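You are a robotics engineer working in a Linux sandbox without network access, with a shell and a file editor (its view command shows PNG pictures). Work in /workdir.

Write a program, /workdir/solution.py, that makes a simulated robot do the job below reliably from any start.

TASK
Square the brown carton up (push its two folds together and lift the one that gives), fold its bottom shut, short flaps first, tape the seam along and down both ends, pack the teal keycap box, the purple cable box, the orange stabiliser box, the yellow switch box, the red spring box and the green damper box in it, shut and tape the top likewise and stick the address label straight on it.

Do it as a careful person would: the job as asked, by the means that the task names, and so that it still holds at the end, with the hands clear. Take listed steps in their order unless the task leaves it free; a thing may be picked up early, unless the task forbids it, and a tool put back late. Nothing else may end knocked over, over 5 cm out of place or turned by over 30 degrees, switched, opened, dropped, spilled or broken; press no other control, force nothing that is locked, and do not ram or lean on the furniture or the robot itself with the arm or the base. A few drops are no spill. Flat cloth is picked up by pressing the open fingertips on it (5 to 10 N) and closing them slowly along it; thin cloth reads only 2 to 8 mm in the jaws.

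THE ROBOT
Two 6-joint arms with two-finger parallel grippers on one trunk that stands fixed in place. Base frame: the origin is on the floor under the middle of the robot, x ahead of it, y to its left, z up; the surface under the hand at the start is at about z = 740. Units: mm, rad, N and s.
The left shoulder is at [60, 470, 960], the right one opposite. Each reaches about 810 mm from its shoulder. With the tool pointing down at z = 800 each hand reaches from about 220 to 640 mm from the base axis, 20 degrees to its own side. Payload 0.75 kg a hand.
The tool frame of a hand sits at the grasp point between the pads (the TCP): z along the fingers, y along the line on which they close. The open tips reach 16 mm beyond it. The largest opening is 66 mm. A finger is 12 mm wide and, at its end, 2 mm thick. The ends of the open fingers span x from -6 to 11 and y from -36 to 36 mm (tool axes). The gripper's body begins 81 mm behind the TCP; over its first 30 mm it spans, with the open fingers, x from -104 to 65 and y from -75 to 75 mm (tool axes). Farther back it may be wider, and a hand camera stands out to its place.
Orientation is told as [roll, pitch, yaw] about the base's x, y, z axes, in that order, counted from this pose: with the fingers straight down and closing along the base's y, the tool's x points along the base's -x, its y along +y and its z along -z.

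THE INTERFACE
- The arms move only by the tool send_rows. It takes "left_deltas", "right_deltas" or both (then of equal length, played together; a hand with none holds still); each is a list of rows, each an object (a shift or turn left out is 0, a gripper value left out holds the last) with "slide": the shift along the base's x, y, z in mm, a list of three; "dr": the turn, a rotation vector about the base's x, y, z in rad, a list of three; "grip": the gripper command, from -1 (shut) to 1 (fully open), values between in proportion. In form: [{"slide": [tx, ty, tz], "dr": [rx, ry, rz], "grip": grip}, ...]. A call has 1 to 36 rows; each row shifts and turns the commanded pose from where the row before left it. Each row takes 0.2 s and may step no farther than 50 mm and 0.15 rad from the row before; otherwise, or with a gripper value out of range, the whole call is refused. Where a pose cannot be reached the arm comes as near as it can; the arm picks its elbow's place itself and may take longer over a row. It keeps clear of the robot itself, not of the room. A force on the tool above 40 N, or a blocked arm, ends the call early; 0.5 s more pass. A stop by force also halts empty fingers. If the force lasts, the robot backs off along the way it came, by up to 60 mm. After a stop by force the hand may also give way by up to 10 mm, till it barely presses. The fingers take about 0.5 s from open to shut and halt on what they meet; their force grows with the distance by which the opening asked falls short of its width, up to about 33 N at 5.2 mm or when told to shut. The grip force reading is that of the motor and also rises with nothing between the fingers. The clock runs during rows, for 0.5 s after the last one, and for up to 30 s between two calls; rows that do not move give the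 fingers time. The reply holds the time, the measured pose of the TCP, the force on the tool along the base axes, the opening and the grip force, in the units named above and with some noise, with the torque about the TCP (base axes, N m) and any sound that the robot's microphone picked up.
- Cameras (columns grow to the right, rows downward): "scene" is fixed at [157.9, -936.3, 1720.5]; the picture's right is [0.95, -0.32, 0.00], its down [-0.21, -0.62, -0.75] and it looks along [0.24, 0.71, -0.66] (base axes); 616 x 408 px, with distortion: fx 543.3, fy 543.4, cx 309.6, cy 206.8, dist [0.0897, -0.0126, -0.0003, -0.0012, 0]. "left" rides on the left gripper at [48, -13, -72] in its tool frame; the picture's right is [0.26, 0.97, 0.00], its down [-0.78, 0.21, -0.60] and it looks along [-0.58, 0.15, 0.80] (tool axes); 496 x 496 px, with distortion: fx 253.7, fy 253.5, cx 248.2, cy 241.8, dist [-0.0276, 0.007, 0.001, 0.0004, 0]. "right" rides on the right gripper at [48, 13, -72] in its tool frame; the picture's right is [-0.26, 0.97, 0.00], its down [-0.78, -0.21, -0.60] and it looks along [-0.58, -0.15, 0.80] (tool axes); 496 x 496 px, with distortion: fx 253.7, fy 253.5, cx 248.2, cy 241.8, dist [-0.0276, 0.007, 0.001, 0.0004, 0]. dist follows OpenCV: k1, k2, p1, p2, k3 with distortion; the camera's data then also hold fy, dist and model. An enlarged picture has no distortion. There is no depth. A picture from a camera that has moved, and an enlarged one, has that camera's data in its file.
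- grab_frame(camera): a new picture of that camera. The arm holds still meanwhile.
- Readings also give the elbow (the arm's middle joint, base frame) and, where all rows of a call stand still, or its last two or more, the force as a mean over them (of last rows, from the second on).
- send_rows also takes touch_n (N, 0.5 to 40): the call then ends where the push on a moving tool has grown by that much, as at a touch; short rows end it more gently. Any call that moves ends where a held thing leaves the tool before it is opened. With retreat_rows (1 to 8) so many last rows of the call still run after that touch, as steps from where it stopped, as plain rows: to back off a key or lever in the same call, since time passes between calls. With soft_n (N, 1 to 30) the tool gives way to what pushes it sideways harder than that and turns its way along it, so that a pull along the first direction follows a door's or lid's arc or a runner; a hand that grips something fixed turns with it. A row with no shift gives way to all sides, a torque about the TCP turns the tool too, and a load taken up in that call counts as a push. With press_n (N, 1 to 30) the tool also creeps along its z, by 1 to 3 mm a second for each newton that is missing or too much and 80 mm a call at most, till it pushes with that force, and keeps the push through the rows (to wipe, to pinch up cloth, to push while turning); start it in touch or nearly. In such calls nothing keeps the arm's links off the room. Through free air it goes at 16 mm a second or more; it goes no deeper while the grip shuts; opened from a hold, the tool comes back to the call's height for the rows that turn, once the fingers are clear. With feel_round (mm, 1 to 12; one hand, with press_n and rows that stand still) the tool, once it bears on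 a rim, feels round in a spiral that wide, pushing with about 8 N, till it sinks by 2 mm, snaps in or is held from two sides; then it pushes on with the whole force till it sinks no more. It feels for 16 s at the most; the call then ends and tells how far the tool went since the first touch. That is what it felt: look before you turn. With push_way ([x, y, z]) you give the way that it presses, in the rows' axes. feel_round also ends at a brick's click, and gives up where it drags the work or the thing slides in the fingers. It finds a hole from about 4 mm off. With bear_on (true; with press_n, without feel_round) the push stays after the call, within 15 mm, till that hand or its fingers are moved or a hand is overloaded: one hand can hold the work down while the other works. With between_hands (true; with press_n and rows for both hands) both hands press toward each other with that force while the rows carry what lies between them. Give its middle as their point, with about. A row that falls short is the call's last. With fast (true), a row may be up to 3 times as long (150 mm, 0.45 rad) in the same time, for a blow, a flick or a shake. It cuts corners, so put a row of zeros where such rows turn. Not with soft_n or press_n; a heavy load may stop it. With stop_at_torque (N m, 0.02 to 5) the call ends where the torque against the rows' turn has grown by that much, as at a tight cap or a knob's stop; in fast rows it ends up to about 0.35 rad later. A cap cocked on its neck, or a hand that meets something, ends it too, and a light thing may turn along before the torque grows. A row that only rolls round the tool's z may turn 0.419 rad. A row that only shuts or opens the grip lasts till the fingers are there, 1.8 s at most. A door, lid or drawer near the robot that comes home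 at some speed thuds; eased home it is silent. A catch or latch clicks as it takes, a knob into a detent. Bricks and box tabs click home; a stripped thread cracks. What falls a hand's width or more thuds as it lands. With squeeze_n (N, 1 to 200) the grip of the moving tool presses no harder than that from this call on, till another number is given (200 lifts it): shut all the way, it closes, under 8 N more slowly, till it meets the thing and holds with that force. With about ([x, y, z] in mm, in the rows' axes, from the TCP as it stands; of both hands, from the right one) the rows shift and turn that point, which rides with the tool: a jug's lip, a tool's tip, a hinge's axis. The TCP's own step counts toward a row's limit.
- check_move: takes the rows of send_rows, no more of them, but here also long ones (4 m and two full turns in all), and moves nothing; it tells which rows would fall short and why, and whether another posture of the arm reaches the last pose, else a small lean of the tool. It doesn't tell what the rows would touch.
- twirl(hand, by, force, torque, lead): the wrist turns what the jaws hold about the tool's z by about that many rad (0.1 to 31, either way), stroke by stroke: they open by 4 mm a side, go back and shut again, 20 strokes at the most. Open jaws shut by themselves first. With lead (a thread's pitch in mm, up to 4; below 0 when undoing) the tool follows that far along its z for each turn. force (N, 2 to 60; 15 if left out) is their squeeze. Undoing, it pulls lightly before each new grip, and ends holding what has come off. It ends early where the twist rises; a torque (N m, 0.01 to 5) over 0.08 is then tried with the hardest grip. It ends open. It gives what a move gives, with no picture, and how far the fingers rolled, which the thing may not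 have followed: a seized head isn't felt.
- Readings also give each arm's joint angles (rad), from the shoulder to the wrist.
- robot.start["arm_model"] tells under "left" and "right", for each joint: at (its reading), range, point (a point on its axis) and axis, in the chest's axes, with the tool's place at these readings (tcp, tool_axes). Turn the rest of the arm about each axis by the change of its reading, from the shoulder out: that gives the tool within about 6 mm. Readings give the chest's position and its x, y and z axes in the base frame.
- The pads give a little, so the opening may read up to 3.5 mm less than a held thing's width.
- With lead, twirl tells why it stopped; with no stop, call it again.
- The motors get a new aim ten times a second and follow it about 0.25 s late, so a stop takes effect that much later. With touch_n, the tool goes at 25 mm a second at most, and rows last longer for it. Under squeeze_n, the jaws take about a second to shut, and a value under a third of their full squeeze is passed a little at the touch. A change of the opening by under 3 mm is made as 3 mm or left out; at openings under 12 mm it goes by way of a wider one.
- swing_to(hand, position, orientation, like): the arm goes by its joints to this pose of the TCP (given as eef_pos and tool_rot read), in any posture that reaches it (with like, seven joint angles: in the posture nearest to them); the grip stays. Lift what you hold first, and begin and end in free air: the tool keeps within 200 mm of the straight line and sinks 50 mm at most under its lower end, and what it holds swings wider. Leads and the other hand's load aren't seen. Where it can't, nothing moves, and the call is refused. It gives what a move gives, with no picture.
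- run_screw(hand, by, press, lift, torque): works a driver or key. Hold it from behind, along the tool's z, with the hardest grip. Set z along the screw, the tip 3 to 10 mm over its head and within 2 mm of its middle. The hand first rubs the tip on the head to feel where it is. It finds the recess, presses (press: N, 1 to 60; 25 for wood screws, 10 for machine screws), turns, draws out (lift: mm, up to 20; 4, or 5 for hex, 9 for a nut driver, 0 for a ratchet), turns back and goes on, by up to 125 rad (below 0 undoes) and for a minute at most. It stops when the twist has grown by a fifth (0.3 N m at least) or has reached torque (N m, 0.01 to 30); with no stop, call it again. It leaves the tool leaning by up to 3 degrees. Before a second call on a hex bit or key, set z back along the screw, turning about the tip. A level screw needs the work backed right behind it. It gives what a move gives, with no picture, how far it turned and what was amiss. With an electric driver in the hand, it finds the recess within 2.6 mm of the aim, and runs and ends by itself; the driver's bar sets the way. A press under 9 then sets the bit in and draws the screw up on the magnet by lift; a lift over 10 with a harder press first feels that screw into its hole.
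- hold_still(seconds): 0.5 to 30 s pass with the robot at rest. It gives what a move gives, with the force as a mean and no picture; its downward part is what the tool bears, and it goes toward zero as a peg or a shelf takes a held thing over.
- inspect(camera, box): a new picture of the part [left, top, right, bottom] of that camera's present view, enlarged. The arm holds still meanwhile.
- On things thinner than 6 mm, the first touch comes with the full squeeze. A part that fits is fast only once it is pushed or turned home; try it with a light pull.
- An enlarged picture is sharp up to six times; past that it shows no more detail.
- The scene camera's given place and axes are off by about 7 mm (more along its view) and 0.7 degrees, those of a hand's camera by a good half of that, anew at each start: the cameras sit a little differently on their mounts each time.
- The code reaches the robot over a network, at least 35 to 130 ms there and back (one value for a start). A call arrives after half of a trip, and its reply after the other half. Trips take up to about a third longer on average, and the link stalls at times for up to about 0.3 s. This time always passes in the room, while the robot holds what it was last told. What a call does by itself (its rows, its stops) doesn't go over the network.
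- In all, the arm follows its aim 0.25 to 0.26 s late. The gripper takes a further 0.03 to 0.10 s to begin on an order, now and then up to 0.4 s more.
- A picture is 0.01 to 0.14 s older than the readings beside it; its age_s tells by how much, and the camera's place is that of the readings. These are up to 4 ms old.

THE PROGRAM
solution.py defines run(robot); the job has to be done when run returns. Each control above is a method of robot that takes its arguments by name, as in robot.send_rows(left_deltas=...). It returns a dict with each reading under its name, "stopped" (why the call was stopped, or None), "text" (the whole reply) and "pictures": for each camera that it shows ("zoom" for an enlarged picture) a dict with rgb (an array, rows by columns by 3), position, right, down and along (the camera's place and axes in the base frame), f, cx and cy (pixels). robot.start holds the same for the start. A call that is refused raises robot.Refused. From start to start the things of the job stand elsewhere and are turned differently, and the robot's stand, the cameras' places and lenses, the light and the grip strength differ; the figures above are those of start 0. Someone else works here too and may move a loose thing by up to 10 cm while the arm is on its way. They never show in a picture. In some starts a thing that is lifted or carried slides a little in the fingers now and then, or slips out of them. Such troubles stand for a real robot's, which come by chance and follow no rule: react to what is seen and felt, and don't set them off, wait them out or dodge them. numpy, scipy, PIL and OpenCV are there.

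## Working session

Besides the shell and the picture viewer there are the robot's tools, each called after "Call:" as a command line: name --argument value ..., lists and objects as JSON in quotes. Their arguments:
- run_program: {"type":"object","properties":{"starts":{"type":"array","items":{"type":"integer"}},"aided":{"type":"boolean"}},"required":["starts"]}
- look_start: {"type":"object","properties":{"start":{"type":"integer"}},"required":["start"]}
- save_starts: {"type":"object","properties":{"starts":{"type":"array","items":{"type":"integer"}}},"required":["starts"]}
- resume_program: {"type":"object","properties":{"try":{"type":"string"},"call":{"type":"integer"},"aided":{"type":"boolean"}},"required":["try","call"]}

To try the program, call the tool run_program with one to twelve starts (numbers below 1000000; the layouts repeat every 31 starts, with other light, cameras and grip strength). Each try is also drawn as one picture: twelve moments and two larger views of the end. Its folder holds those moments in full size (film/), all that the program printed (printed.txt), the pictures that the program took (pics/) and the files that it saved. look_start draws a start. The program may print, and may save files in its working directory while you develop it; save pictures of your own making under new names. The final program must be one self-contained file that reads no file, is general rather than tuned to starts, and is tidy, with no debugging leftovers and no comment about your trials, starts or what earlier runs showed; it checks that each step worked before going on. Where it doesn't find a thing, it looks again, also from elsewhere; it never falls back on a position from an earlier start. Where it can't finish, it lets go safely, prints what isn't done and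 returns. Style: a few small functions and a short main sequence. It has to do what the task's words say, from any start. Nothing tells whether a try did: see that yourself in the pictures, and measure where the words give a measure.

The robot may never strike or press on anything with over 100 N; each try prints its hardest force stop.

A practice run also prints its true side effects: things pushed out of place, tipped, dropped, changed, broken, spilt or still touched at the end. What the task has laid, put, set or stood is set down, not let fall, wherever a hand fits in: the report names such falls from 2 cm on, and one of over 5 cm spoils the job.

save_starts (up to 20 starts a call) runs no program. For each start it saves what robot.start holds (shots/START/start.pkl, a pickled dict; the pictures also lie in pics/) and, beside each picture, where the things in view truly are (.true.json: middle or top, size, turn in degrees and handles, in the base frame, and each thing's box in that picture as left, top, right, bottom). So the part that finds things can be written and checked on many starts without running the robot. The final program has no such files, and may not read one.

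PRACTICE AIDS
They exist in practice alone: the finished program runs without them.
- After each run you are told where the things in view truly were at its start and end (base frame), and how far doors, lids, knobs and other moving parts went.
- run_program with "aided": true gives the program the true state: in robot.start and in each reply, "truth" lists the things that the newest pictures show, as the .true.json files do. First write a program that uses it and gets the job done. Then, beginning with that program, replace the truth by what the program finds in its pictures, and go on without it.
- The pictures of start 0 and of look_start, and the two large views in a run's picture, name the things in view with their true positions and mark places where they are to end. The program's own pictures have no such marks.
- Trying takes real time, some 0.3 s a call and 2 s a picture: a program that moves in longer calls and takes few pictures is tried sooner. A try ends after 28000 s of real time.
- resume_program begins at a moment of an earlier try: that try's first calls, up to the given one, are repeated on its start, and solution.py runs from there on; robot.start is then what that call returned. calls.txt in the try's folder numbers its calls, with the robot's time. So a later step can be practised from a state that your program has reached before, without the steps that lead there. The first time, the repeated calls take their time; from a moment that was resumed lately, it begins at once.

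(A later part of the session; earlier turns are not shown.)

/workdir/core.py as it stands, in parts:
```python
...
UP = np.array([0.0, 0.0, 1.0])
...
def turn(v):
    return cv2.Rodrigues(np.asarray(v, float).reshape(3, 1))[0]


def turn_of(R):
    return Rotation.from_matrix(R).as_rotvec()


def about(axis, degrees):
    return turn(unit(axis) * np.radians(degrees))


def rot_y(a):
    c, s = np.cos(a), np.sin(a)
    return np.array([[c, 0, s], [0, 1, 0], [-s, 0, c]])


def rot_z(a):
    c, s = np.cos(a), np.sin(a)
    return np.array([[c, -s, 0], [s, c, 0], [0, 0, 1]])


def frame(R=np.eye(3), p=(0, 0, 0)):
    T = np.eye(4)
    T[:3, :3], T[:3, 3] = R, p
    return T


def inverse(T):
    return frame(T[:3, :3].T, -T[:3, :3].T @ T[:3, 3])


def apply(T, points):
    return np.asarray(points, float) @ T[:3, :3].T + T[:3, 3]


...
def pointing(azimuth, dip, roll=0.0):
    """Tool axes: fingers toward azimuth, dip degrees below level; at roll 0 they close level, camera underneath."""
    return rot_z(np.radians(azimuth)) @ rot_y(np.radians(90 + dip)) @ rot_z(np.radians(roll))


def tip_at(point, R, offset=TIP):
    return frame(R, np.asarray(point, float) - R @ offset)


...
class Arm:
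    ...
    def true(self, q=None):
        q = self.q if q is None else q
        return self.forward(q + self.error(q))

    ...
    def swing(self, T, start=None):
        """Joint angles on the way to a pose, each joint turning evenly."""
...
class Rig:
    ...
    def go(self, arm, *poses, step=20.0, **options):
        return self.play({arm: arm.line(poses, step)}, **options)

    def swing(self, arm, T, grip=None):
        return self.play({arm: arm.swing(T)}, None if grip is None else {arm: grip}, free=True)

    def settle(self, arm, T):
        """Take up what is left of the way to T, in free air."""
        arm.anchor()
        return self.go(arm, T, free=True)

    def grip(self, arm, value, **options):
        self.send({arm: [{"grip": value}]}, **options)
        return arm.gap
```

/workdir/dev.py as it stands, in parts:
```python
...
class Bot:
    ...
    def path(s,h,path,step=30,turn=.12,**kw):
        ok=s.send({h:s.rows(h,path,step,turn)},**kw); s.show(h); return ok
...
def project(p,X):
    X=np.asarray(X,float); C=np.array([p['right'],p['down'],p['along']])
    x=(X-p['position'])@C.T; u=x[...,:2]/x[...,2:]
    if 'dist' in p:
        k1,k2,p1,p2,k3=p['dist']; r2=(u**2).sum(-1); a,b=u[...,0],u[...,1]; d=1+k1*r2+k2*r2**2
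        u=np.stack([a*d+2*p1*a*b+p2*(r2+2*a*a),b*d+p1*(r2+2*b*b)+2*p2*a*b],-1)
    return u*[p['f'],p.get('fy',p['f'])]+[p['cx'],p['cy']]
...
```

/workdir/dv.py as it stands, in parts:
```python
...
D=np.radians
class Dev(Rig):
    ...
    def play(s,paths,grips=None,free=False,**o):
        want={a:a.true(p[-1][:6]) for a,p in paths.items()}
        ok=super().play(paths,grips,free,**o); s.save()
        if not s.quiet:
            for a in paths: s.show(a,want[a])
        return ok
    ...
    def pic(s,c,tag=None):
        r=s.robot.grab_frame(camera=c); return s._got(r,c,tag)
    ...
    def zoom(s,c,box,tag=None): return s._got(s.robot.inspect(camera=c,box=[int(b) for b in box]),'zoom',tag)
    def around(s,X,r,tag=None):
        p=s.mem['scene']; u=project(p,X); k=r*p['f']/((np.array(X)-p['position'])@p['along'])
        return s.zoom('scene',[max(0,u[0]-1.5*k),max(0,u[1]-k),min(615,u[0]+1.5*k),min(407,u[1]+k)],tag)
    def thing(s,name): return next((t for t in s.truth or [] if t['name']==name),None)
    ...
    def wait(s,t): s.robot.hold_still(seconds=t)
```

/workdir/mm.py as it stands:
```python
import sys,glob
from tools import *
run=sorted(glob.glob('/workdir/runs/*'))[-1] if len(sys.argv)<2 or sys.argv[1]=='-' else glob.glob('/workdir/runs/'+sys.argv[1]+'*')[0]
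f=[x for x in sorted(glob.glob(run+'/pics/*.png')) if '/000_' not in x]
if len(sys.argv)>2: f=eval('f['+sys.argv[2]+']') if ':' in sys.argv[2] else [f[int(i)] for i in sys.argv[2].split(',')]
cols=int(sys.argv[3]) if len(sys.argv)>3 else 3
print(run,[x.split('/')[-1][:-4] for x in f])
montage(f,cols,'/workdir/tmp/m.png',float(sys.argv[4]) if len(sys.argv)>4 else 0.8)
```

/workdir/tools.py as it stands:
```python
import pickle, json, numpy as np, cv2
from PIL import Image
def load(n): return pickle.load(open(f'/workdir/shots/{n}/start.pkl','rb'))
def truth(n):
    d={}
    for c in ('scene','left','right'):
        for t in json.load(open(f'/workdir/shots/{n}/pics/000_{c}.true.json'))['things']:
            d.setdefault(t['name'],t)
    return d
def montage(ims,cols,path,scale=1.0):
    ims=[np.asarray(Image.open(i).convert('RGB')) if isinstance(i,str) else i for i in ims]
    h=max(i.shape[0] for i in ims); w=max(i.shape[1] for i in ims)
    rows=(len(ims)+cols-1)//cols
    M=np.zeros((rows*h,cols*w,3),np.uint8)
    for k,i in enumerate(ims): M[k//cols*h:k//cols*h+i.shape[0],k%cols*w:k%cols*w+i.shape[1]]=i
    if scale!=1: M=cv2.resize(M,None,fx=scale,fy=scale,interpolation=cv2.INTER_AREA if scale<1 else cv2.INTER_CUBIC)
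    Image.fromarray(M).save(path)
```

```bash
cd /workdir; cat > solution.py <<'E'
import sys; sys.path.insert(0,'/workdir')
from dv import *
def run(robot):
    b=Dev(robot,'011'); L,R=b.arms
    G=frame(about(UP,10),[495,-271,769])
    H=apply(G,[-65,-17,0])
    Rg=pointing(10,90)
    b.play({L:L.swing(tip_at([330,300,950],pointing(0,90))),R:R.swing(frame(Rg,H+[0,0,110]))},{R:1,L:1},free=True)
    b.settle(R,frame(Rg,H+[0,0,110]))
    b.pic('right','g0')
    b.go(R,frame(Rg,H+[0,0,2]),step=10)
    b.pic('right','g1'); b.around([480,-280,770],130)
    print(b.grip(R,-1))
    b.pic('right','g2')
    b.go(R,frame(Rg,H+[0,0,60]),step=8)
    b.pic('right','g3'); print(b.thing('blue tape gun')); b.around([480,-280,820],130); print(b.thing('blue tape gun'))
    b.wait(3); print(b.robot.hold_still(seconds=1)['text'])
    b.go(R,frame(Rg,H+[0,0,200]),step=10)
    b.pic('right','g4'); print(b.thing('blue tape gun')); b.around([480,-280,960],130); print(b.thing('blue tape gun'))
E
T=9.2 python3 dry.py | tail -1
```

```text
dry ok 21.6
```

Call:
resume_program --try "011_start0" --call 4 --aided true

```text
start 0: the program ran to its end; ended at 29 s after 16 calls; force stops 0; side effects: post gun is still touched; picture: runs/019_start0/film.png
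truly, at the start (base frame, mm): brown carton middle [476.0, 90.0, 742.0], turned -90.0 degrees; teal keycap box middle [350.0, 297.0, 758.0], turned -171.0 degrees; brown carton inside top [434.0, 90.0, 823.0], turned -90.0 degrees; purple cable box middle [675.0, 276.0, 758.0], turned -111.0 degrees; orange stabiliser box middle [565.0, 276.0, 758.0], turned -35.0 degrees; yellow switch box middle [327.0, 436.0, 758.0], turned 48.0 degrees; red spring box middle [566.0, 486.0, 758.0], turned 163.0 degrees; green damper box middle [657.0, 169.0, 758.0], turned -115.0 degrees; address label middle [561.0, -400.0, 815.0], turned -90.0 degrees; brown carton back bottom flap middle [387.0, -70.0, 751.0], turned to 0.0 degrees (shut 90.0, open 0.0); brown carton front bottom flap middle [387.0, 90.0, 742.0], turned to 0.0 degrees (shut 90.0, open 0.0); brown carton left bottom flap middle [391.0, 125.0, 748.0], turned to 0.0 degrees (shut 90.0, open 0.0); brown carton right bottom flap middle [391.0, -105.0, 745.0], turned to -0.0 degrees (shut 90.0, open 0.0); brown carton back wall middle [476.0, -70.0, 751.0], turned to 178.0 degrees (shut 90.0, open 0.0); brown carton left wall middle [476.0, 125.0, 748.0], turned to 2.0 degrees (shut 90.0, open 0.0); brown carton right wall middle [476.0, -105.0, 745.0], turned to 2.0 degrees (shut 90.0, open 0.0)
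truly, at the end (base frame, mm): brown carton middle [425.0, 87.0, 742.0], turned -93.0 degrees; teal keycap box middle [350.0, 297.0, 758.0], turned -171.0 degrees; purple cable box middle [675.0, 276.0, 758.0], turned -111.0 degrees; orange stabiliser box middle [565.0, 276.0, 758.0], turned -35.0 degrees; yellow switch box middle [327.0, 436.0, 758.0], turned 48.0 degrees; red spring box middle [566.0, 486.0, 758.0], turned 163.0 degrees; green damper box middle [657.0, 169.0, 758.0], turned -115.0 degrees; address label middle [561.0, -400.0, 815.0], turned -90.0 degrees; blue tape gun middle [476.0, -280.0, 892.0], turned 5.0 degrees; label feeder middle [587.0, -400.0, 777.0], turned -90.0 degrees; brown carton left bottom flap middle [342.0, 126.0, 748.0], turned to 0.0 degrees (shut 90.0, open 0.0); brown carton right wall middle [416.0, -108.0, 745.0], turned to 2.0 degrees (shut 90.0, open 0.0); brown carton right top flap middle [501.0, -112.0, 745.0], turned to -0.0 degrees (shut 90.0, open 0.0); brown carton left wall middle [427.0, 122.0, 748.0], turned to 2.0 degrees (shut 90.0, open 0.0); brown carton right bottom flap middle [331.0, -104.0, 745.0], turned to 0.1 degrees (shut 90.0, open 0.0); brown carton back wall middle [418.0, -73.0, 751.0], turned to 178.0 degrees (shut 90.0, open 0.0)
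truly, parts that move: brown carton back bottom flap turns from 90 (shut) to 0 (open) degrees: 0 at the start, 0 to 0 on the way, 0 at the end; brown carton front bottom flap turns from 90 (shut) to 0 (open) degrees: 0 at the start, 0 to 0.1 on the way, 0.1 at the end; brown carton left bottom flap turns from 90 (shut) to 0 (open) degrees: 0 at the start, 0 to 0 on the way, 0 at the end; brown carton right bottom flap turns from 90 (shut) to 0 (open) degrees: -0 at the start, -0 to 0.1 on the way, 0.1 at the end; brown carton back wall turns from 90 (shut) to 0 (open) degrees: 178 at the start, 178 to 178 on the way, 178 at the end; brown carton left wall turns from 90 (shut) to 0 (open) degrees: 2 at the start, 2 to 2 on the way, 2 at the end; brown carton right wall turns from 90 (shut) to 0 (open) degrees: 2 at the start, 2 to 2 on the way, 2 at the end; brown carton left top flap turns from 90 (shut) to 0 (open) degrees: 0 at the start, 0 to 0 on the way, 0 at the end
resumed at 9.2 9.2
t12.2 l tip [333. 297. 956.] err [ 3. -3.  6.] F [ 6. -4. -1.] gap 66.0
t12.2 r tip [ 432. -297.  864.] err [0. 2. 1.] F [-0.  0. -5.] gap 66.0
t13.0 r tip [ 434. -298.  865.] err [2. 2. 2.] F [ 8.  4. -1.] gap 66.0
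t16.1 r tip [ 427. -303.  751.] err [-4. -4. -4.] F [2. 0. 3.] gap 66.0
22.1
t19.8 r tip [ 426. -305.  806.] err [-5. -5. -7.] F [  0.   1. -10.] gap 21.6
{'name': 'blue tape gun', 'centre': [497.0, -276.0, 805.0], 'size': [307.0, 125.0, 58.0], 'yaw': 7.0, 'tilt': 15, 'foot_top_z': [736.0, 875.0], 'handles': [[410.0, -304.0, 830.0]]}
{'name': 'blue tape gun', 'centre': [497.0, -276.0, 806.0], 'size': [307.0, 125.0, 58.0], 'yaw': 7.0, 'tilt': 15, 'foot_top_z': [736.0, 875.0], 'handles': [[410.0, -304.0, 831.0]]}
time: 25.1
left_eef_pos: [333.9, 298.9, 972.4]
left_tool_rot: [0.023, -0.021, 0.003]
left_contact_force: [3.3, -2.5, -0.5]
left_mean force: [3.89, -2.82, -1.0]
left_torque: [-0.08, -0.11, -0.02]
left_finger_gap: 66.0
left_gripper_force: 0.0
left_joint angles: [0.578, -0.077, 0.0, 1.958, -0.031, 1.257, 0.59]
left_elbow: [91.0, 450.0, 1264.1]
right_eef_pos: [429.9, -303.6, 824.8]
right_tool_rot: [-0.002, 0.012, 0.18]
right_contact_force: [2.0, 1.0, -8.1]
right_mean force: [1.96, 1.13, -8.1]
right_torque: [-0.08, 0.06, 0.03]
right_finger_gap: 21.6
right_gripper_force: 32.7
right_joint angles: [0.422, 0.408, 0.0, 1.836, 0.002, 0.911, 0.239]
right_elbow: [219.0, -399.1, 1212.1]
chest position: [-0.3, 0.0, 959.8]
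chest axes: [[1.0, 0.0, 0.0], [0.0, 1.0, 0.0], [0.0, 0.0, 1.0]]
t28.5 r tip [ 430. -303.  945.] err [-2. -4. -8.] F [ 0. -0. -9.] gap 21.6
{'name': 'blue tape gun', 'centre': [476.0, -280.0, 892.0], 'size': [307.0, 125.0, 58.0], 'yaw': 5.0, 'tilt': 60, 'foot_top_z': [744.0, 1041.0], 'handles': [[432.0, -301.0, 974.0]]}
{'name': 'blue tape gun', 'centre': [476.0, -280.0, 892.0], 'size': [307.0, 125.0, 58.0], 'yaw': 5.0, 'tilt': 60, 'foot_top_z': [744.0, 1041.0], 'handles': [[432.0, -301.0, 974.0]]}
```

```bash
cd /workdir; python3 mm.py - 0:9 4 0.75
```

```text
/workdir/runs/019_start0 ['009_right', '011_right', '012_zoom', '015_right', '017_right', '018_zoom', '023_right', '025_zoom']
```

View /workdir/tmp/m.png

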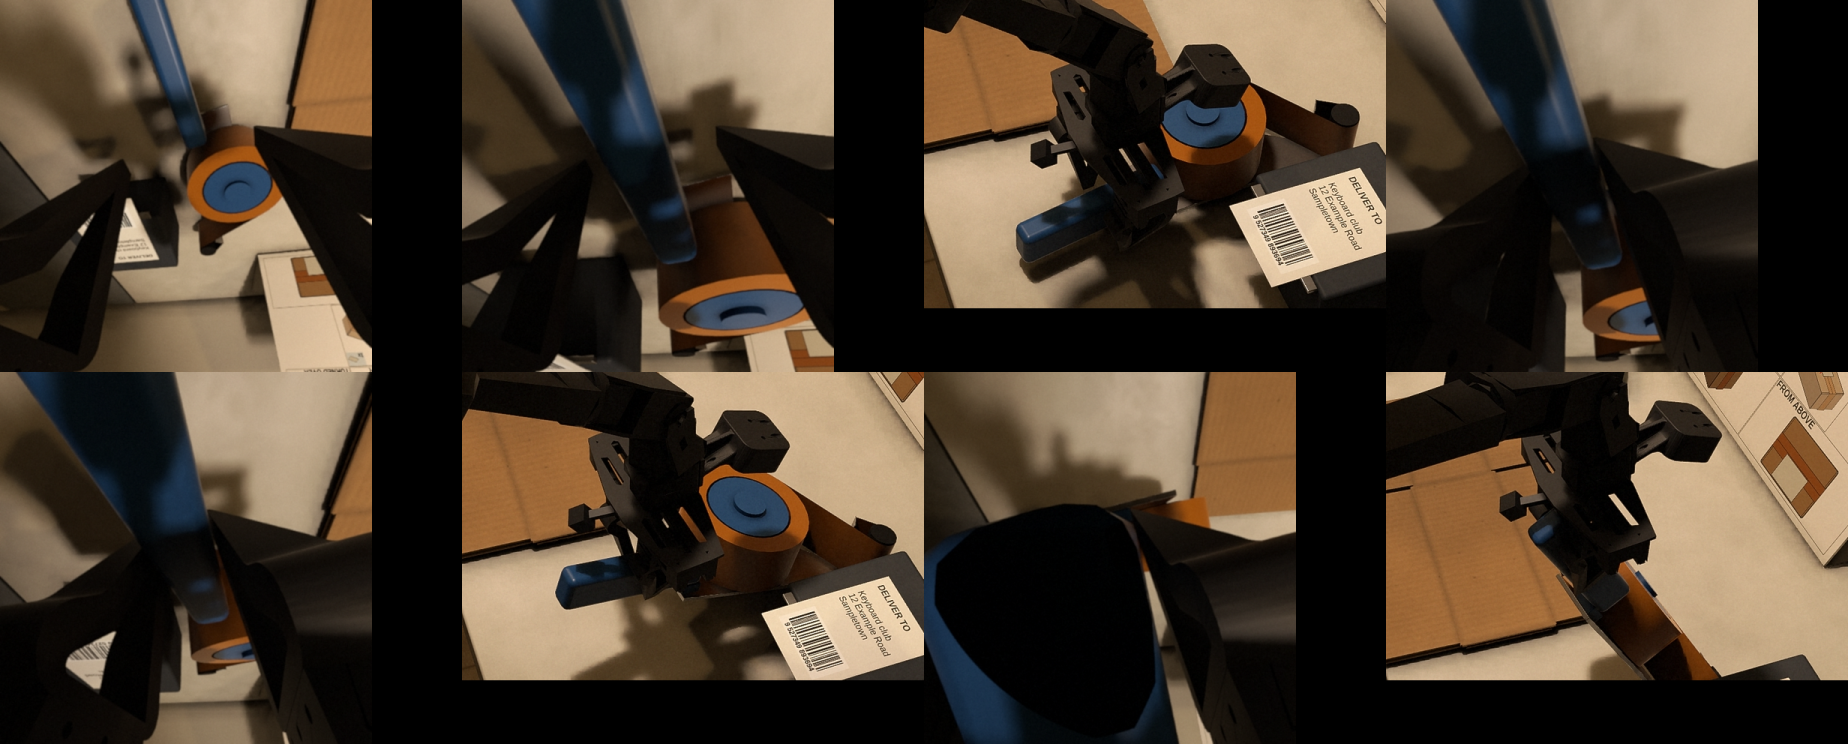

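```bash
cd /workdir; tail -4 runs/019_start0/calls.txt; cat > solution.py <<'E'
import sys; sys.path.insert(0,'/workdir')
from dv import *
def run(robot):
    b=Dev(robot,'019'); L,R=b.arms
    Rg=pointing(10,90)
    b.go(R,frame(Rg,[470,-295,1030]),step=10)
    b.go(R,frame(pointing(10,80),[470,-295,1050]),step=10)
    b.around([480,-280,940],150); print(b.thing('blue tape gun'))
    b.go(R,frame(pointing(10,80),[400,-130,1050]),step=15)
    b.go(R,frame(pointing(90,85),[400,-130,1050]),step=15)
    b.around([400,-130,940],150,'s1'); print(b.thing('blue tape gun'))
    b.around([400,-130,860],60,'s2')
    b.swing(L,tip_at([400,80,930],pointing(-90,10,180)))
    b.pic('left','l1'); print(b.thing('blue tape gun'))
    b.zoom('left',[120,100,370,350],'l2')
E
T=28.5 python3 dry.py | tail -1
```

```text
17 25.1 s hold_still
18 28.5 s send_rows
19 28.6 s grab_frame
20 28.7 s inspect
dry ok 42.2
```

Call:
resume_program --try "019_start0" --call 18 --aided true

```text
start 0: the program ran to its end; ended at 43 s after 10 calls; force stops 0; side effects: post gun is still touched; picture: runs/020_start0/film.png
truly, at the start (base frame, mm): brown carton middle [476.0, 90.0, 742.0], turned -90.0 degrees; teal keycap box middle [350.0, 297.0, 758.0], turned -171.0 degrees; brown carton inside top [434.0, 90.0, 823.0], turned -90.0 degrees; purple cable box middle [675.0, 276.0, 758.0], turned -111.0 degrees; orange stabiliser box middle [565.0, 276.0, 758.0], turned -35.0 degrees; yellow switch box middle [327.0, 436.0, 758.0], turned 48.0 degrees; red spring box middle [566.0, 486.0, 758.0], turned 163.0 degrees; green damper box middle [657.0, 169.0, 758.0], turned -115.0 degrees; address label middle [561.0, -400.0, 815.0], turned -90.0 degrees; brown carton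 back bottom flap middle [387.0, -70.0, 751.0], turned to 0.0 degrees (shut 90.0, open 0.0); brown carton front bottom flap middle [387.0, 90.0, 742.0], turned to 0.0 degrees (shut 90.0, open 0.0); brown carton left bottom flap middle [391.0, 125.0, 748.0], turned to 0.0 degrees (shut 90.0, open 0.0); brown carton right bottom flap middle [391.0, -105.0, 745.0], turned to -0.0 degrees (shut 90.0, open 0.0); brown carton back wall middle [476.0, -70.0, 751.0], turned to 178.0 degrees (shut 90.0, open 0.0); brown carton left wall middle [476.0, 125.0, 748.0], turned to 2.0 degrees (shut 90.0, open 0.0); brown carton right wall middle [476.0, -105.0, 745.0], turned to 2.0 degrees (shut 90.0, open 0.0)
truly, at the end (base frame, mm): brown carton inside top [383.0, 89.0, 823.0], turned -93.0 degrees; purple cable box middle [675.0, 276.0, 758.0], turned -111.0 degrees; orange stabiliser box middle [565.0, 276.0, 758.0], turned -35.0 degrees; yellow switch box middle [327.0, 436.0, 758.0], turned 48.0 degrees; green damper box middle [657.0, 169.0, 758.0], turned -115.0 degrees; address label middle [561.0, -400.0, 815.0], turned -90.0 degrees; blue tape gun middle [387.0, -76.0, 969.0], turned 87.0 degrees; brown carton left wall middle [427.0, 122.0, 748.0], turned to 2.0 degrees (shut 90.0, open 0.0); brown carton left bottom flap middle [342.0, 126.0, 748.0], turned to 0.0 degrees (shut 90.0, open 0.0); brown carton front bottom flap middle [337.0, 91.0, 742.0], turned to 0.1 degrees (shut 90.0, open 0.0); brown carton left top flap middle [512.0, 118.0, 748.0], turned to 0.0 degrees (shut 90.0, open 0.0); brown carton front top flap middle [514.0, 83.0, 742.0], turned to -0.0 degrees (shut 90.0, open 0.0); brown carton back wall middle [418.0, -73.0, 751.0], turned to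 178.0 degrees (shut 90.0, open 0.0); brown carton back bottom flap middle [329.0, -69.0, 751.0], turned to 0.0 degrees (shut 90.0, open 0.0); brown carton back top flap middle [507.0, -77.0, 751.0], turned to 0.0 degrees (shut 90.0, open 0.0); brown carton right wall middle [416.0, -108.0, 745.0], turned to 2.0 degrees (shut 90.0, open 0.0)
truly, parts that move: brown carton back bottom flap turns from 90 (shut) to 0 (open) degrees: 0 at the start, 0 to 0 on the way, 0 at the end; brown carton front bottom flap turns from 90 (shut) to 0 (open) degrees: 0 at the start, 0 to 0.1 on the way, 0.1 at the end; brown carton left bottom flap turns from 90 (shut) to 0 (open) degrees: 0 at the start, 0 to 0 on the way, 0 at the end; brown carton right bottom flap turns from 90 (shut) to 0 (open) degrees: -0 at the start, -0 to 0.1 on the way, 0.1 at the end; brown carton back wall turns from 90 (shut) to 0 (open) degrees: 178 at the start, 178 to 178 on the way, 178 at the end; brown carton left wall turns from 90 (shut) to 0 (open) degrees: 2 at the start, 2 to 2 on the way, 2 at the end; brown carton right wall turns from 90 (shut) to 0 (open) degrees: 2 at the start, 2 to 2 on the way, 2 at the end; brown carton left top flap turns from 90 (shut) to 0 (open) degrees: 0 at the start, 0 to 0 on the way, 0 at the end
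resumed at 28.5 28.5
t30.7 r tip [ 468. -297. 1001.] err [  0.  -1. -13.] F [-10.  -4.  -8.] gap 21.6
t32.0 r tip [ 473. -294. 1027.] err [ 2.  1. -7.] F [11.  5. -0.] gap 21.6
{'name': 'blue tape gun', 'centre': [527.0, -269.0, 985.0], 'size': [307.0, 125.0, 58.0], 'yaw': 6.0, 'tilt': 50, 'foot_top_z': [848.0, 1122.0], 'handles': [[470.0, -293.0, 1057.0]]}
t35.1 r tip [ 400. -130. 1017.] err [  0.   0. -17.] F [-8. -8. -9.] gap 21.6
t38.5 r tip [ 401. -132. 1019.] err [  1.  -1. -15.] F [-9. -9. -8.] gap 21.6
{'name': 'blue tape gun', 'centre': [387.0, -76.0, 969.0], 'size': [307.0, 125.0, 58.0], 'yaw': 87.0, 'tilt': 57, 'foot_top_z': [824.0, 1115.0], 'handles': [[402.0, -128.0, 1047.0]]}
t43.1 l tip [399.  82. 919.] err [ -1.   2. -11.] F [1. 0. 2.] gap 66.0
{'name': 'blue tape gun', 'centre': [387.0, -76.0, 969.0], 'size': [307.0, 125.0, 58.0], 'yaw': 87.0, 'tilt': 57, 'foot_top_z': [824.0, 1115.0], 'handles': [[402.0, -128.0, 1047.0]]}
```

```bash
cd /workdir; python3 mm.py - -5: 3 1
```

```text
/workdir/runs/020_start0 ['027_zoom', '031_zoom', '032_zoom', '034_left', '035_zoom']
```

View /workdir/tmp/m.png

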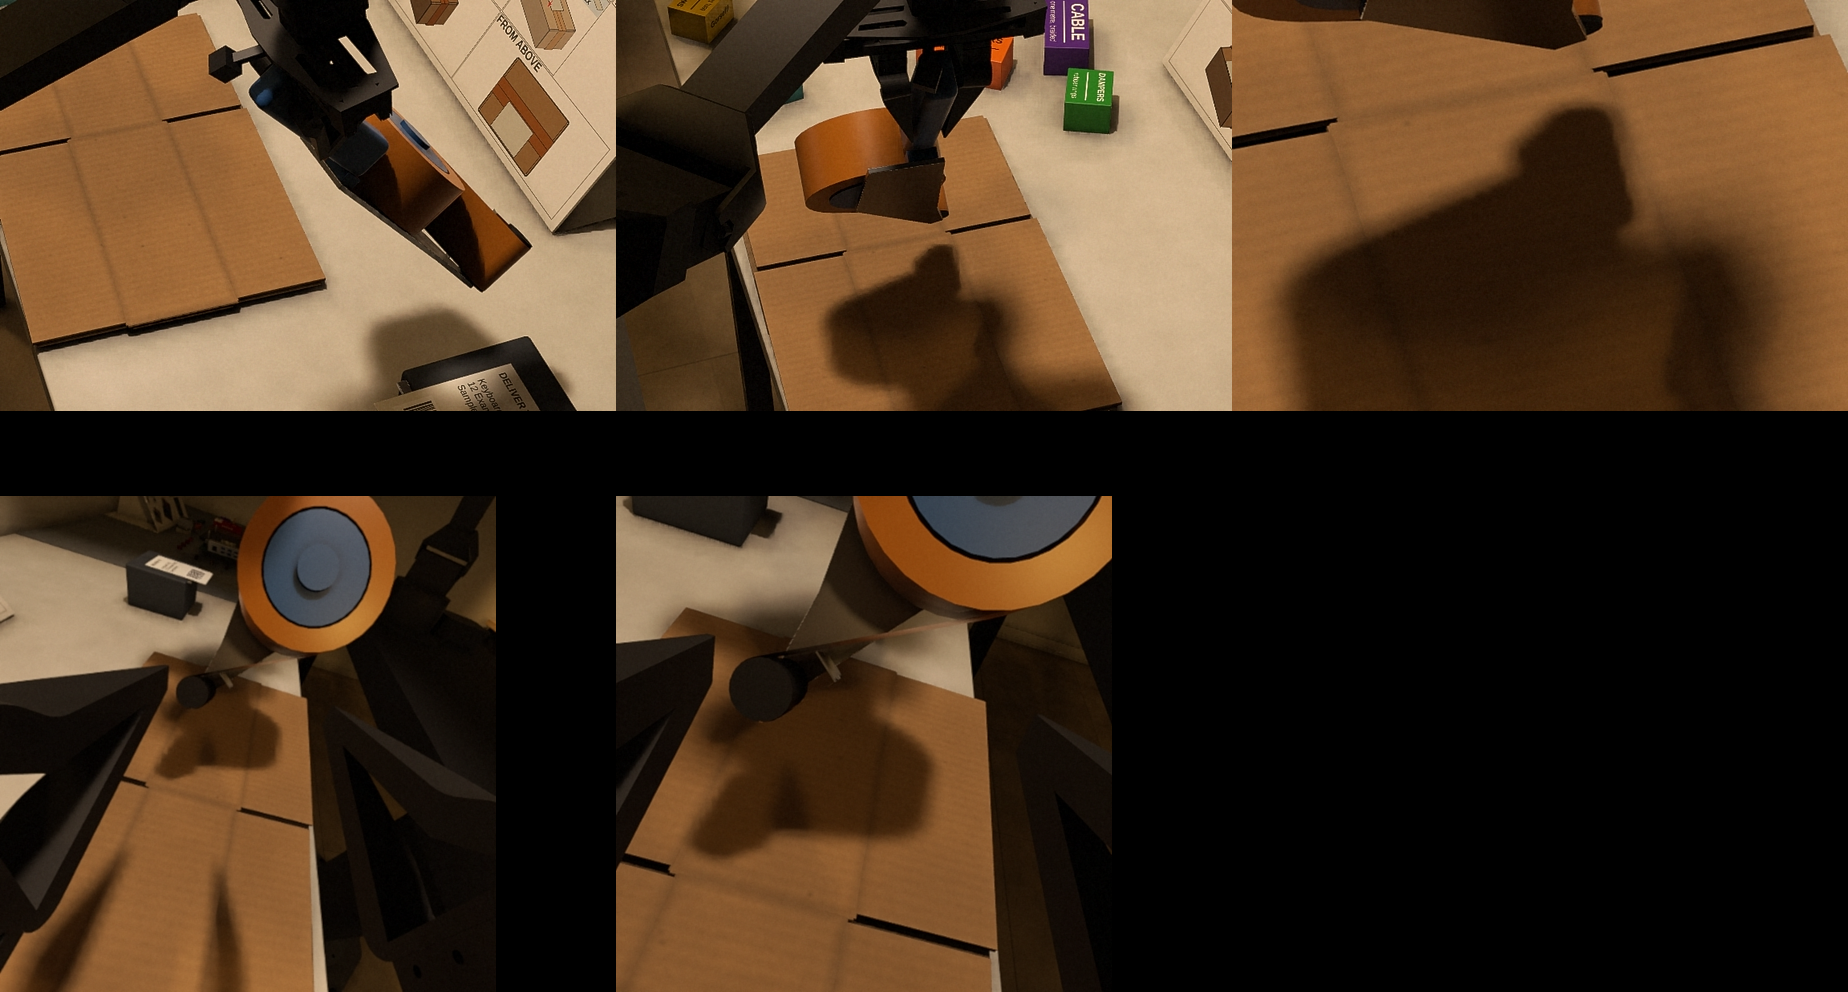

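```bash
cd /workdir; tail -4 runs/020_start0/calls.txt; cat > solution.py <<'E'
import sys; sys.path.insert(0,'/workdir')
from dv import *
def run(robot):
    b=Dev(robot,'020'); L,R=b.arms
    def look(at,az,dip,roll,d,tag,z=60):
        # put the left camera at distance d from 'at', looking along az/dip
        cam=np.array([[.26,.97,0],[-.78,.21,-.6],[-.58,.15,.8]]).T
        Rc=pointing(az,dip,roll)@rot_z(np.pi/2)
        Rt=Rc@about([1,0,0],-15)@np.linalg.inv(cam); u,_,v=np.linalg.svd(Rt); Rt=u@v
        T=frame(Rt,np.array(at)-d*Rc[:,2]-Rt@[48,-13,-72])
        b.swing(L,T); p=b.pic('left',tag); print(b.thing('blue tape gun'))
        u=project(p,at); b.zoom('left',[u[0]-z,u[1]-z,u[0]+z,u[1]+z],tag+'z')
    b.go(R,frame(pointing(90,85),[400,-130,1090]),step=15)
    look([400,0,905],-90,33,180,170,'a')
    look([400,0,905],-90,5,180,170,'b')
    look([400,0,905],-50,25,180,170,'c')
E
T=43.1 python3 dry.py | tail -1
```

```text
25 38.7 s inspect
26 43.1 s send_rows
27 43.2 s grab_frame
28 43.3 s inspect
dry ok 55.4
```

Call:
resume_program --try "020_start0" --call 26 --aided true

```text
start 0: the program crashed; ended at 52 s after 10 calls; force stops 1, the hardest at 49 N; side effects: post gun is still touched; picture: runs/021_start0/film.png
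truly, at the start (base frame, mm): brown carton middle [476.0, 90.0, 742.0], turned -90.0 degrees; teal keycap box middle [350.0, 297.0, 758.0], turned -171.0 degrees; brown carton inside top [434.0, 90.0, 823.0], turned -90.0 degrees; purple cable box middle [675.0, 276.0, 758.0], turned -111.0 degrees; orange stabiliser box middle [565.0, 276.0, 758.0], turned -35.0 degrees; yellow switch box middle [327.0, 436.0, 758.0], turned 48.0 degrees; red spring box middle [566.0, 486.0, 758.0], turned 163.0 degrees; green damper box middle [657.0, 169.0, 758.0], turned -115.0 degrees; address label middle [561.0, -400.0, 815.0], turned -90.0 degrees; brown carton back bottom flap middle [387.0, -70.0, 751.0], turned to 0.0 degrees (shut 90.0, open 0.0); brown carton front bottom flap middle [387.0, 90.0, 742.0], turned to 0.0 degrees (shut 90.0, open 0.0); brown carton left bottom flap middle [391.0, 125.0, 748.0], turned to 0.0 degrees (shut 90.0, open 0.0); brown carton right bottom flap middle [391.0, -105.0, 745.0], turned to -0.0 degrees (shut 90.0, open 0.0); brown carton back wall middle [476.0, -70.0, 751.0], turned to 178.0 degrees (shut 90.0, open 0.0); brown carton left wall middle [476.0, 125.0, 748.0], turned to 2.0 degrees (shut 90.0, open 0.0); brown carton right wall middle [476.0, -105.0, 745.0], turned to 2.0 degrees (shut 90.0, open 0.0)
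truly, at the end (base frame, mm): teal keycap box middle [345.0, 327.0, 758.0], turned -173.0 degrees; purple cable box middle [675.0, 276.0, 758.0], turned -111.0 degrees; orange stabiliser box middle [565.0, 276.0, 758.0], turned -35.0 degrees; yellow switch box middle [327.0, 436.0, 758.0], turned 48.0 degrees; green damper box middle [657.0, 169.0, 758.0], turned -115.0 degrees; address label middle [561.0, -400.0, 815.0], turned -90.0 degrees; brown carton back wall middle [365.0, 30.0, 751.0], turned to 178.0 degrees (shut 90.0, open 0.0); brown carton front bottom flap middle [259.0, 179.0, 742.0], turned to 0.2 degrees (shut 90.0, open 0.0); brown carton back bottom flap middle [277.0, 20.0, 751.0], turned to 0.0 degrees (shut 90.0, open 0.0); blue tape gun middle [388.0, -76.0, 1008.0], turned 87.0 degrees; brown carton left wall middle [343.0, 224.0, 748.0], turned to 2.0 degrees (shut 90.0, open 0.0); brown carton right wall middle [369.0, -5.0, 745.0], turned to 2.0 degrees (shut 90.0, open 0.0); brown carton left bottom flap middle [259.0, 214.0, 748.0], turned to 0.0 degrees (shut 90.0, open 0.0); brown carton right bottom flap middle [285.0, -14.0, 745.0], turned to 0.1 degrees (shut 90.0, open 0.0); brown carton front top flap middle [435.0, 199.0, 742.0], turned to 0.1 degrees (shut 90.0, open 0.0); brown carton back top flap middle [454.0, 41.0, 751.0], turned to 0.0 degrees (shut 90.0, open 0.0)
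truly, parts that move: brown carton back bottom flap turns from 90 (shut) to 0 (open) degrees: 0 at the start, 0 to 0 on the way, 0 at the end; brown carton front bottom flap turns from 90 (shut) to 0 (open) degrees: 0 at the start, 0 to 0.2 on the way, 0.2 at the end; brown carton left bottom flap turns from 90 (shut) to 0 (open) degrees: 0 at the start, 0 to 0 on the way, 0 at the end; brown carton right bottom flap turns from 90 (shut) to 0 (open) degrees: -0 at the start, -0 to 0.1 on the way, 0.1 at the end; brown carton back wall turns from 90 (shut) to 0 (open) degrees: 178 at the start, 178 to 178 on the way, 178 at the end; brown carton left wall turns from 90 (shut) to 0 (open) degrees: 2 at the start, 2 to 2 on the way, 2 at the end; brown carton right wall turns from 90 (shut) to 0 (open) degrees: 2 at the start, 2 to 2 on the way, 2 at the end; brown carton right top flap turns from 90 (shut) to 0 (open) degrees: -0 at the start, -0 to -0 on the way, -0 at the end
resumed at 43.1 43.1
t44.4 r tip [ 402. -132. 1058.] err [  2.  -1. -16.] F [-10.  -9. -11.] gap 21.6
t45.6 l tip [402.  65. 939.] err [ 3. -0.  5.] F [-1.  0. -4.] gap 66.0
{'name': 'blue tape gun', 'centre': [388.0, -76.0, 1009.0], 'size': [307.0, 125.0, 58.0], 'yaw': 87.0, 'tilt': 57, 'foot_top_z': [863.0, 1154.0], 'handles': [[403.0, -128.0, 1087.0]]}
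t47.4 l tip [397.  71. 895.] err [-2.  0. -5.] F [-4.  3.  6.] gap 66.0
{'name': 'blue tape gun', 'centre': [388.0, -76.0, 1009.0], 'size': [307.0, 125.0, 58.0], 'yaw': 87.0, 'tilt': 57, 'foot_top_z': [864.0, 1154.0], 'handles': [[403.0, -128.0, 1087.0]]}
   >> stopped in row 19 (left hand): the force on the tool passed its limit at 49 N (the readings are from after the
t52.1 l tip [318.  97. 755.] err [ -37.   45. -170.] F [-5.  4.  3.] gap 66.0
{'name': 'blue tape gun', 'centre': [388.0, -76.0, 1008.0], 'size': [307.0, 125.0, 58.0], 'yaw': 87.0, 'tilt': 57, 'foot_top_z': [862.0, 1153.0], 'handles': [[403.0, -128.0, 1086.0]]}
Traceback (most recent call last):
  File "solution.py", line 16, in run
    look([400,0,905],-50,25,180,170,'c')
    ~~~~^^^^^^^^^^^^^^^^^^^^^^^^^^^^^^^^
  File "solution.py", line 12, in look
    u=project(p,at); b.zoom('left',[u[0]-z,u[1]-z,u[0]+z,u[1]+z],tag+'z')
                     ~~~~~~^^^^^^^^^^^^^^^^^^^^^^^^^^^^^^^^^^^^^^^^^^^^^^
  File "/workdir/dv.py", line 43, in zoom
    def zoom(s,c,box,tag=None): return s._got(s.robot.inspect(camera=c,box=[int(b) for b in box]),'zoom',tag)
                                              ~~~~~~~~~~~~~~~^^^^^^^^^^^^^^^^^^^^^^^^^^^^^^^^^^^^
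Refused: 618 is not a number from 0 to 496
```

```bash
cd /workdir; python3 mm.py - -6: 3 1
```

```text
/workdir/runs/021_start0 ['039_left', '040_zoom', '042_left', '043_zoom', '046_left']
```

View /workdir/tmp/m.png

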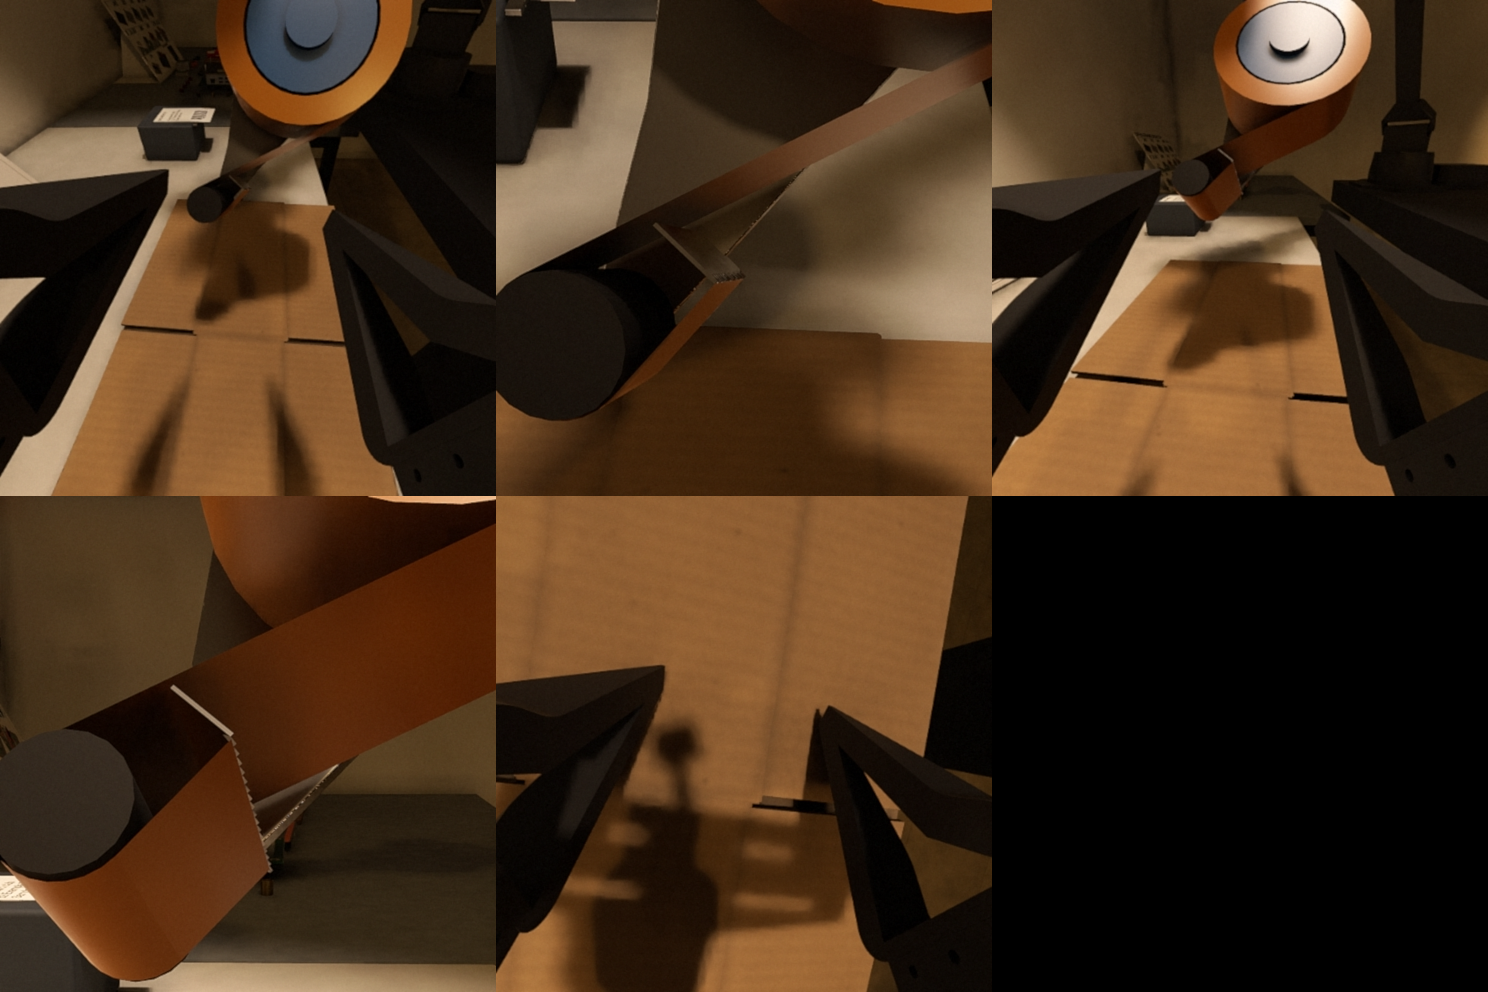

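```bash
cd /workdir; cat > tmp/rect.py <<'E'
import sys; sys.path.insert(0,'/workdir')
from dv import *
from tools import montage
import json
from PIL import Image
def loadpic(f):
    p={k:np.array(v) if isinstance(v,list) else v for k,v in json.load(open(f[:-4]+'.json')).items()}; p['rgb']=np.asarray(Image.open(f).convert('RGB')); return p
def rect(p,T,xr,yr,z,s=3,grid=10):
    X,Y=np.meshgrid(np.arange(xr[0],xr[1],1/s),np.arange(yr[1],yr[0],-1/s))
    u=project(p,apply(T,np.stack([X,Y,0*X+z],-1))).astype(np.float32)
    im=cv2.remap(p['rgb'],u[...,0],u[...,1],cv2.INTER_CUBIC); im=(255*(im/255.)**.6).astype(np.uint8).copy()
    if grid:
        for x in range(int(np.ceil(xr[0]/grid))*grid,xr[1],grid):
            for y in range(int(np.ceil(yr[0]/grid))*grid,yr[1],grid):
                cv2.circle(im,(int((x-xr[0])*s),int((yr[1]-y)*s)),2 if x%50==0 and y%50==0 else 1,(0,255,0),-1)
                if x%50==0 and y%50==0: cv2.putText(im,f'{x},{y}',(int((x-xr[0])*s)+3,int((yr[1]-y)*s)-3),0,.4,(0,255,0))
    return im
if __name__=='__main__':
    G=frame(about(UP,10),[495,-271,769])
    a=rect(loadpic('runs/004_start0/pics/008_right.png'),G,(-180,180),(-90,100),26)
    b=rect(loadpic('runs/003_start0/pics/002_zoom.png'),G,(-180,180),(-90,100),26)
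    c=rect(loadpic('runs/003_start0/pics/002_zoom.png'),G,(-180,180),(-90,100),15)
    G2=frame(about(UP,87)@rot_y(D(57)),[388,-76,1009])
    d=rect(loadpic('runs/021_start0/pics/039_left.png'),G2,(-180,180),(-90,100),26)
    montage([a,b,c,d],2,'tmp/m.png',.9)
E
python3 tmp/rect.py
```

```text
(no output)
```

View /workdir/tmp/m.png

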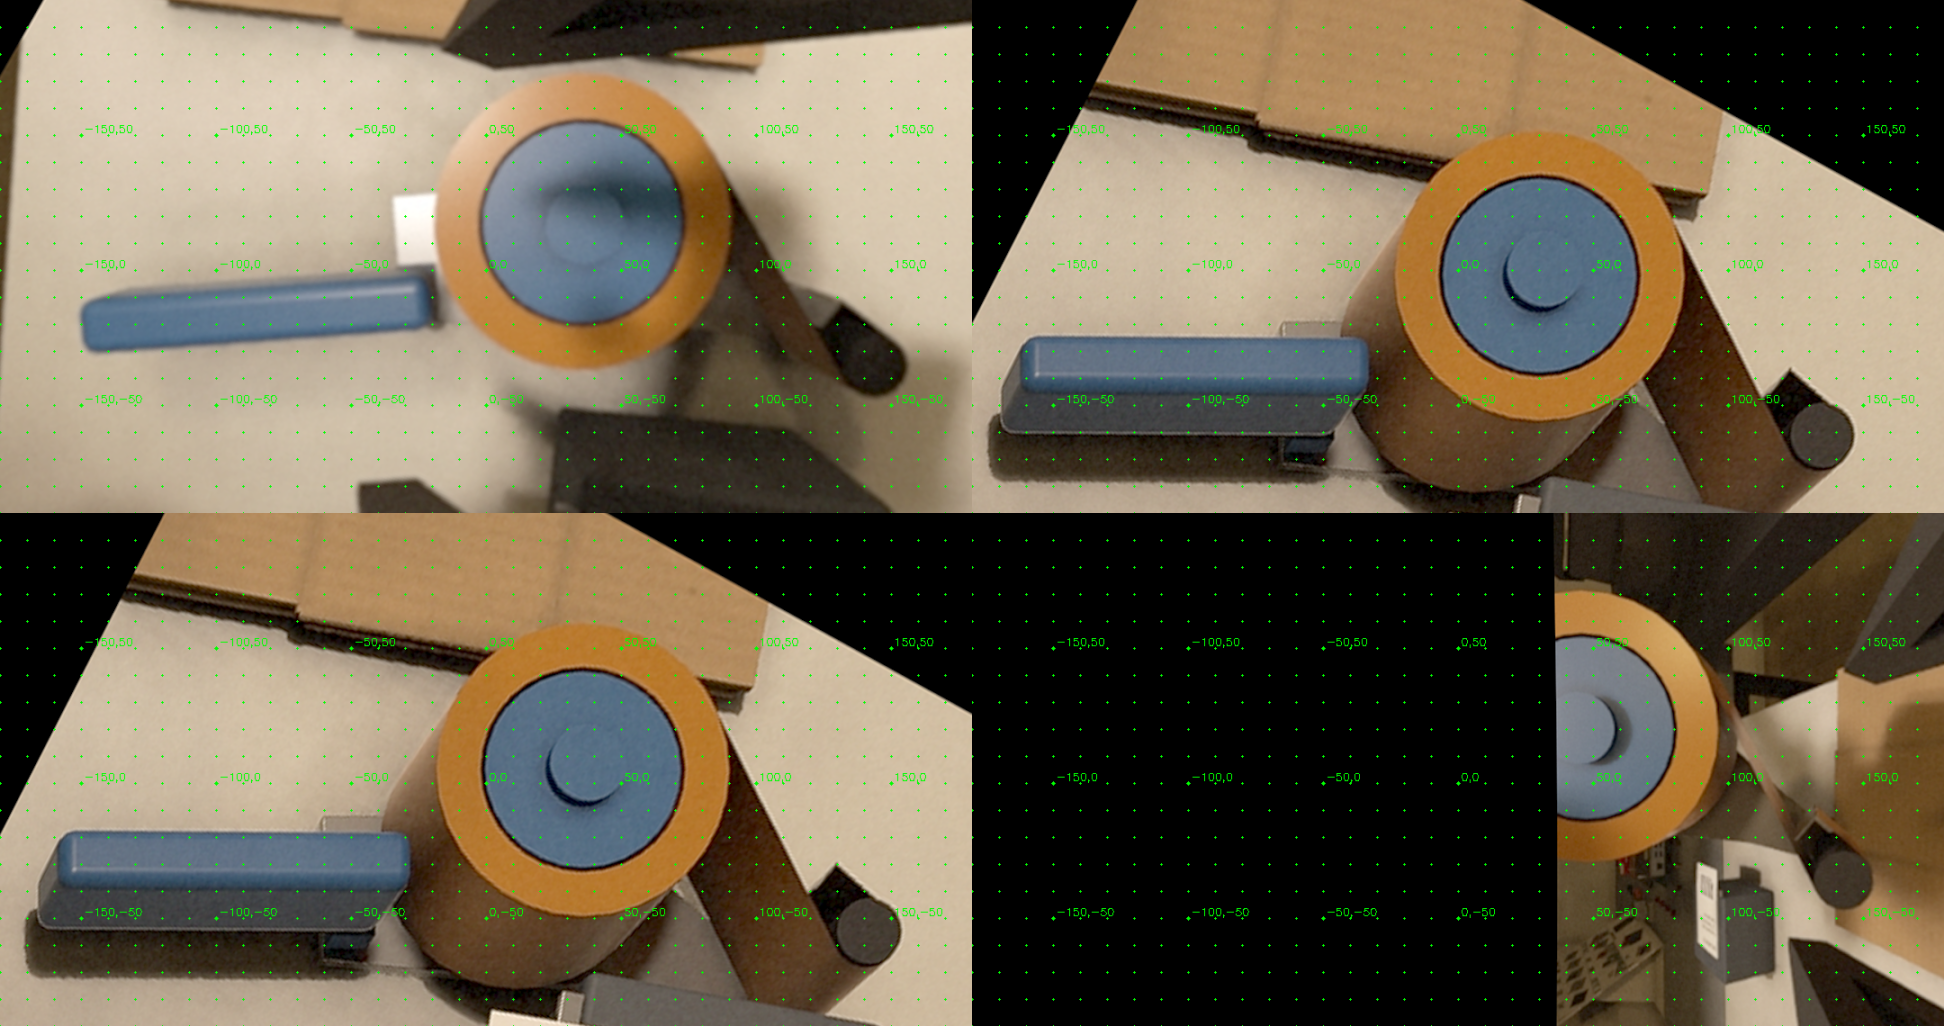

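```bash
cd /workdir; cat >> dv.py <<'E'
GUN_C=np.array([141.5,-50.5,0])   # roller centre in the truth frame of the gun
def gunpose(t,guess):
    """frame at the roller's centre from a truth entry"""
    def res(v):
        Q=turn(v)@guess
        return np.r_[Q@[-93.4,-17,0]-(np.array(t['handles'][0])-t['centre']),
                     (np.degrees(np.arccos(abs(Q[2,2])))-min(t['tilt'],180-t['tilt']))*1.5,
                     1.5*np.hypot(*Q[:2,0])*((np.degrees(np.arctan2(Q[1,0],Q[0,0]))-t['yaw']+180)%360-180),v*3]
    Q=turn(least_squares(res,np.zeros(3)).x)@guess
    return frame(Q,np.array(t['centre'])+Q@GUN_C)
E
grep -n "" runs/020_start0/calls.txt | sed -n 18,24p; cat > solution.py <<'E'
import sys; sys.path.insert(0,'/workdir')
from dv import *
def run(robot):
    b=Dev(robot,'020'); L,R=b.arms
    b.go(R,frame(pointing(0,62),[420,-130,1030]),step=15)
    def gun(g):
        t=b.thing('blue tape gun')
        if not t: return None
        G=gunpose(t,g); H=inverse(R.true())@G; print('   roller',G[:3,3].round(0),'in tool',H[:3,3].round(0),np.degrees(turn_of(H[:3,:3]@(pointing(0,90).T@rot_y(D(60))).T)).round(0)); return H
    Rg=lambda a: about([1,0,0],a)@rot_y(D(90))
    b.around([420,-130,900],170); H=gun(Rg(0))
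    R.point=H[:3,3]
    T=lambda y,z,a: frame(Rg(a),[450,y,z])@inverse(H)
    b.swing(L,tip_at([350,150,800],pointing(-45,70)),-1)
    b.go(L,(tip_at([350,150,747],pointing(-45,70)),[0,0,-15]))
    b.go(R,T(60,790,20),step=15); b.around([450,40,800],120); gun(Rg(20))
    b.go(R,(T(60,764,20),[0,0,-8]),step=5); b.around([450,40,800],120); gun(Rg(20))
    b.go(R,(T(10,764,20),[0,0,-8]),step=5); b.around([450,40,800],120); gun(Rg(20))
    b.go(R,(T(-60,764,20),[0,0,-8]),step=5); b.around([450,0,800],120); gun(Rg(20))
    b.go(R,T(-80,794,20),step=5); b.around([450,0,800],120); gun(Rg(20))
    b.go(R,T(-100,794,-20),step=5); b.around([450,0,800],120); gun(Rg(-20))
    b.go(R,T(-130,830,-30),step=5); b.around([450,0,800],120); gun(Rg(-30))
    print([t for t in b.truth if 'tape' in t['name']])
E
T=32 python3 dry.py 2| tail -1
```

```text
18:18 28.5 s send_rows
19:19 30.7 s send_rows
20:20 32.0 s send_rows
21:21 32.0 s inspect
22:22 35.1 s send_rows
23:23 38.5 s send_rows
24:24 38.6 s inspect
dry ok 60.6
```

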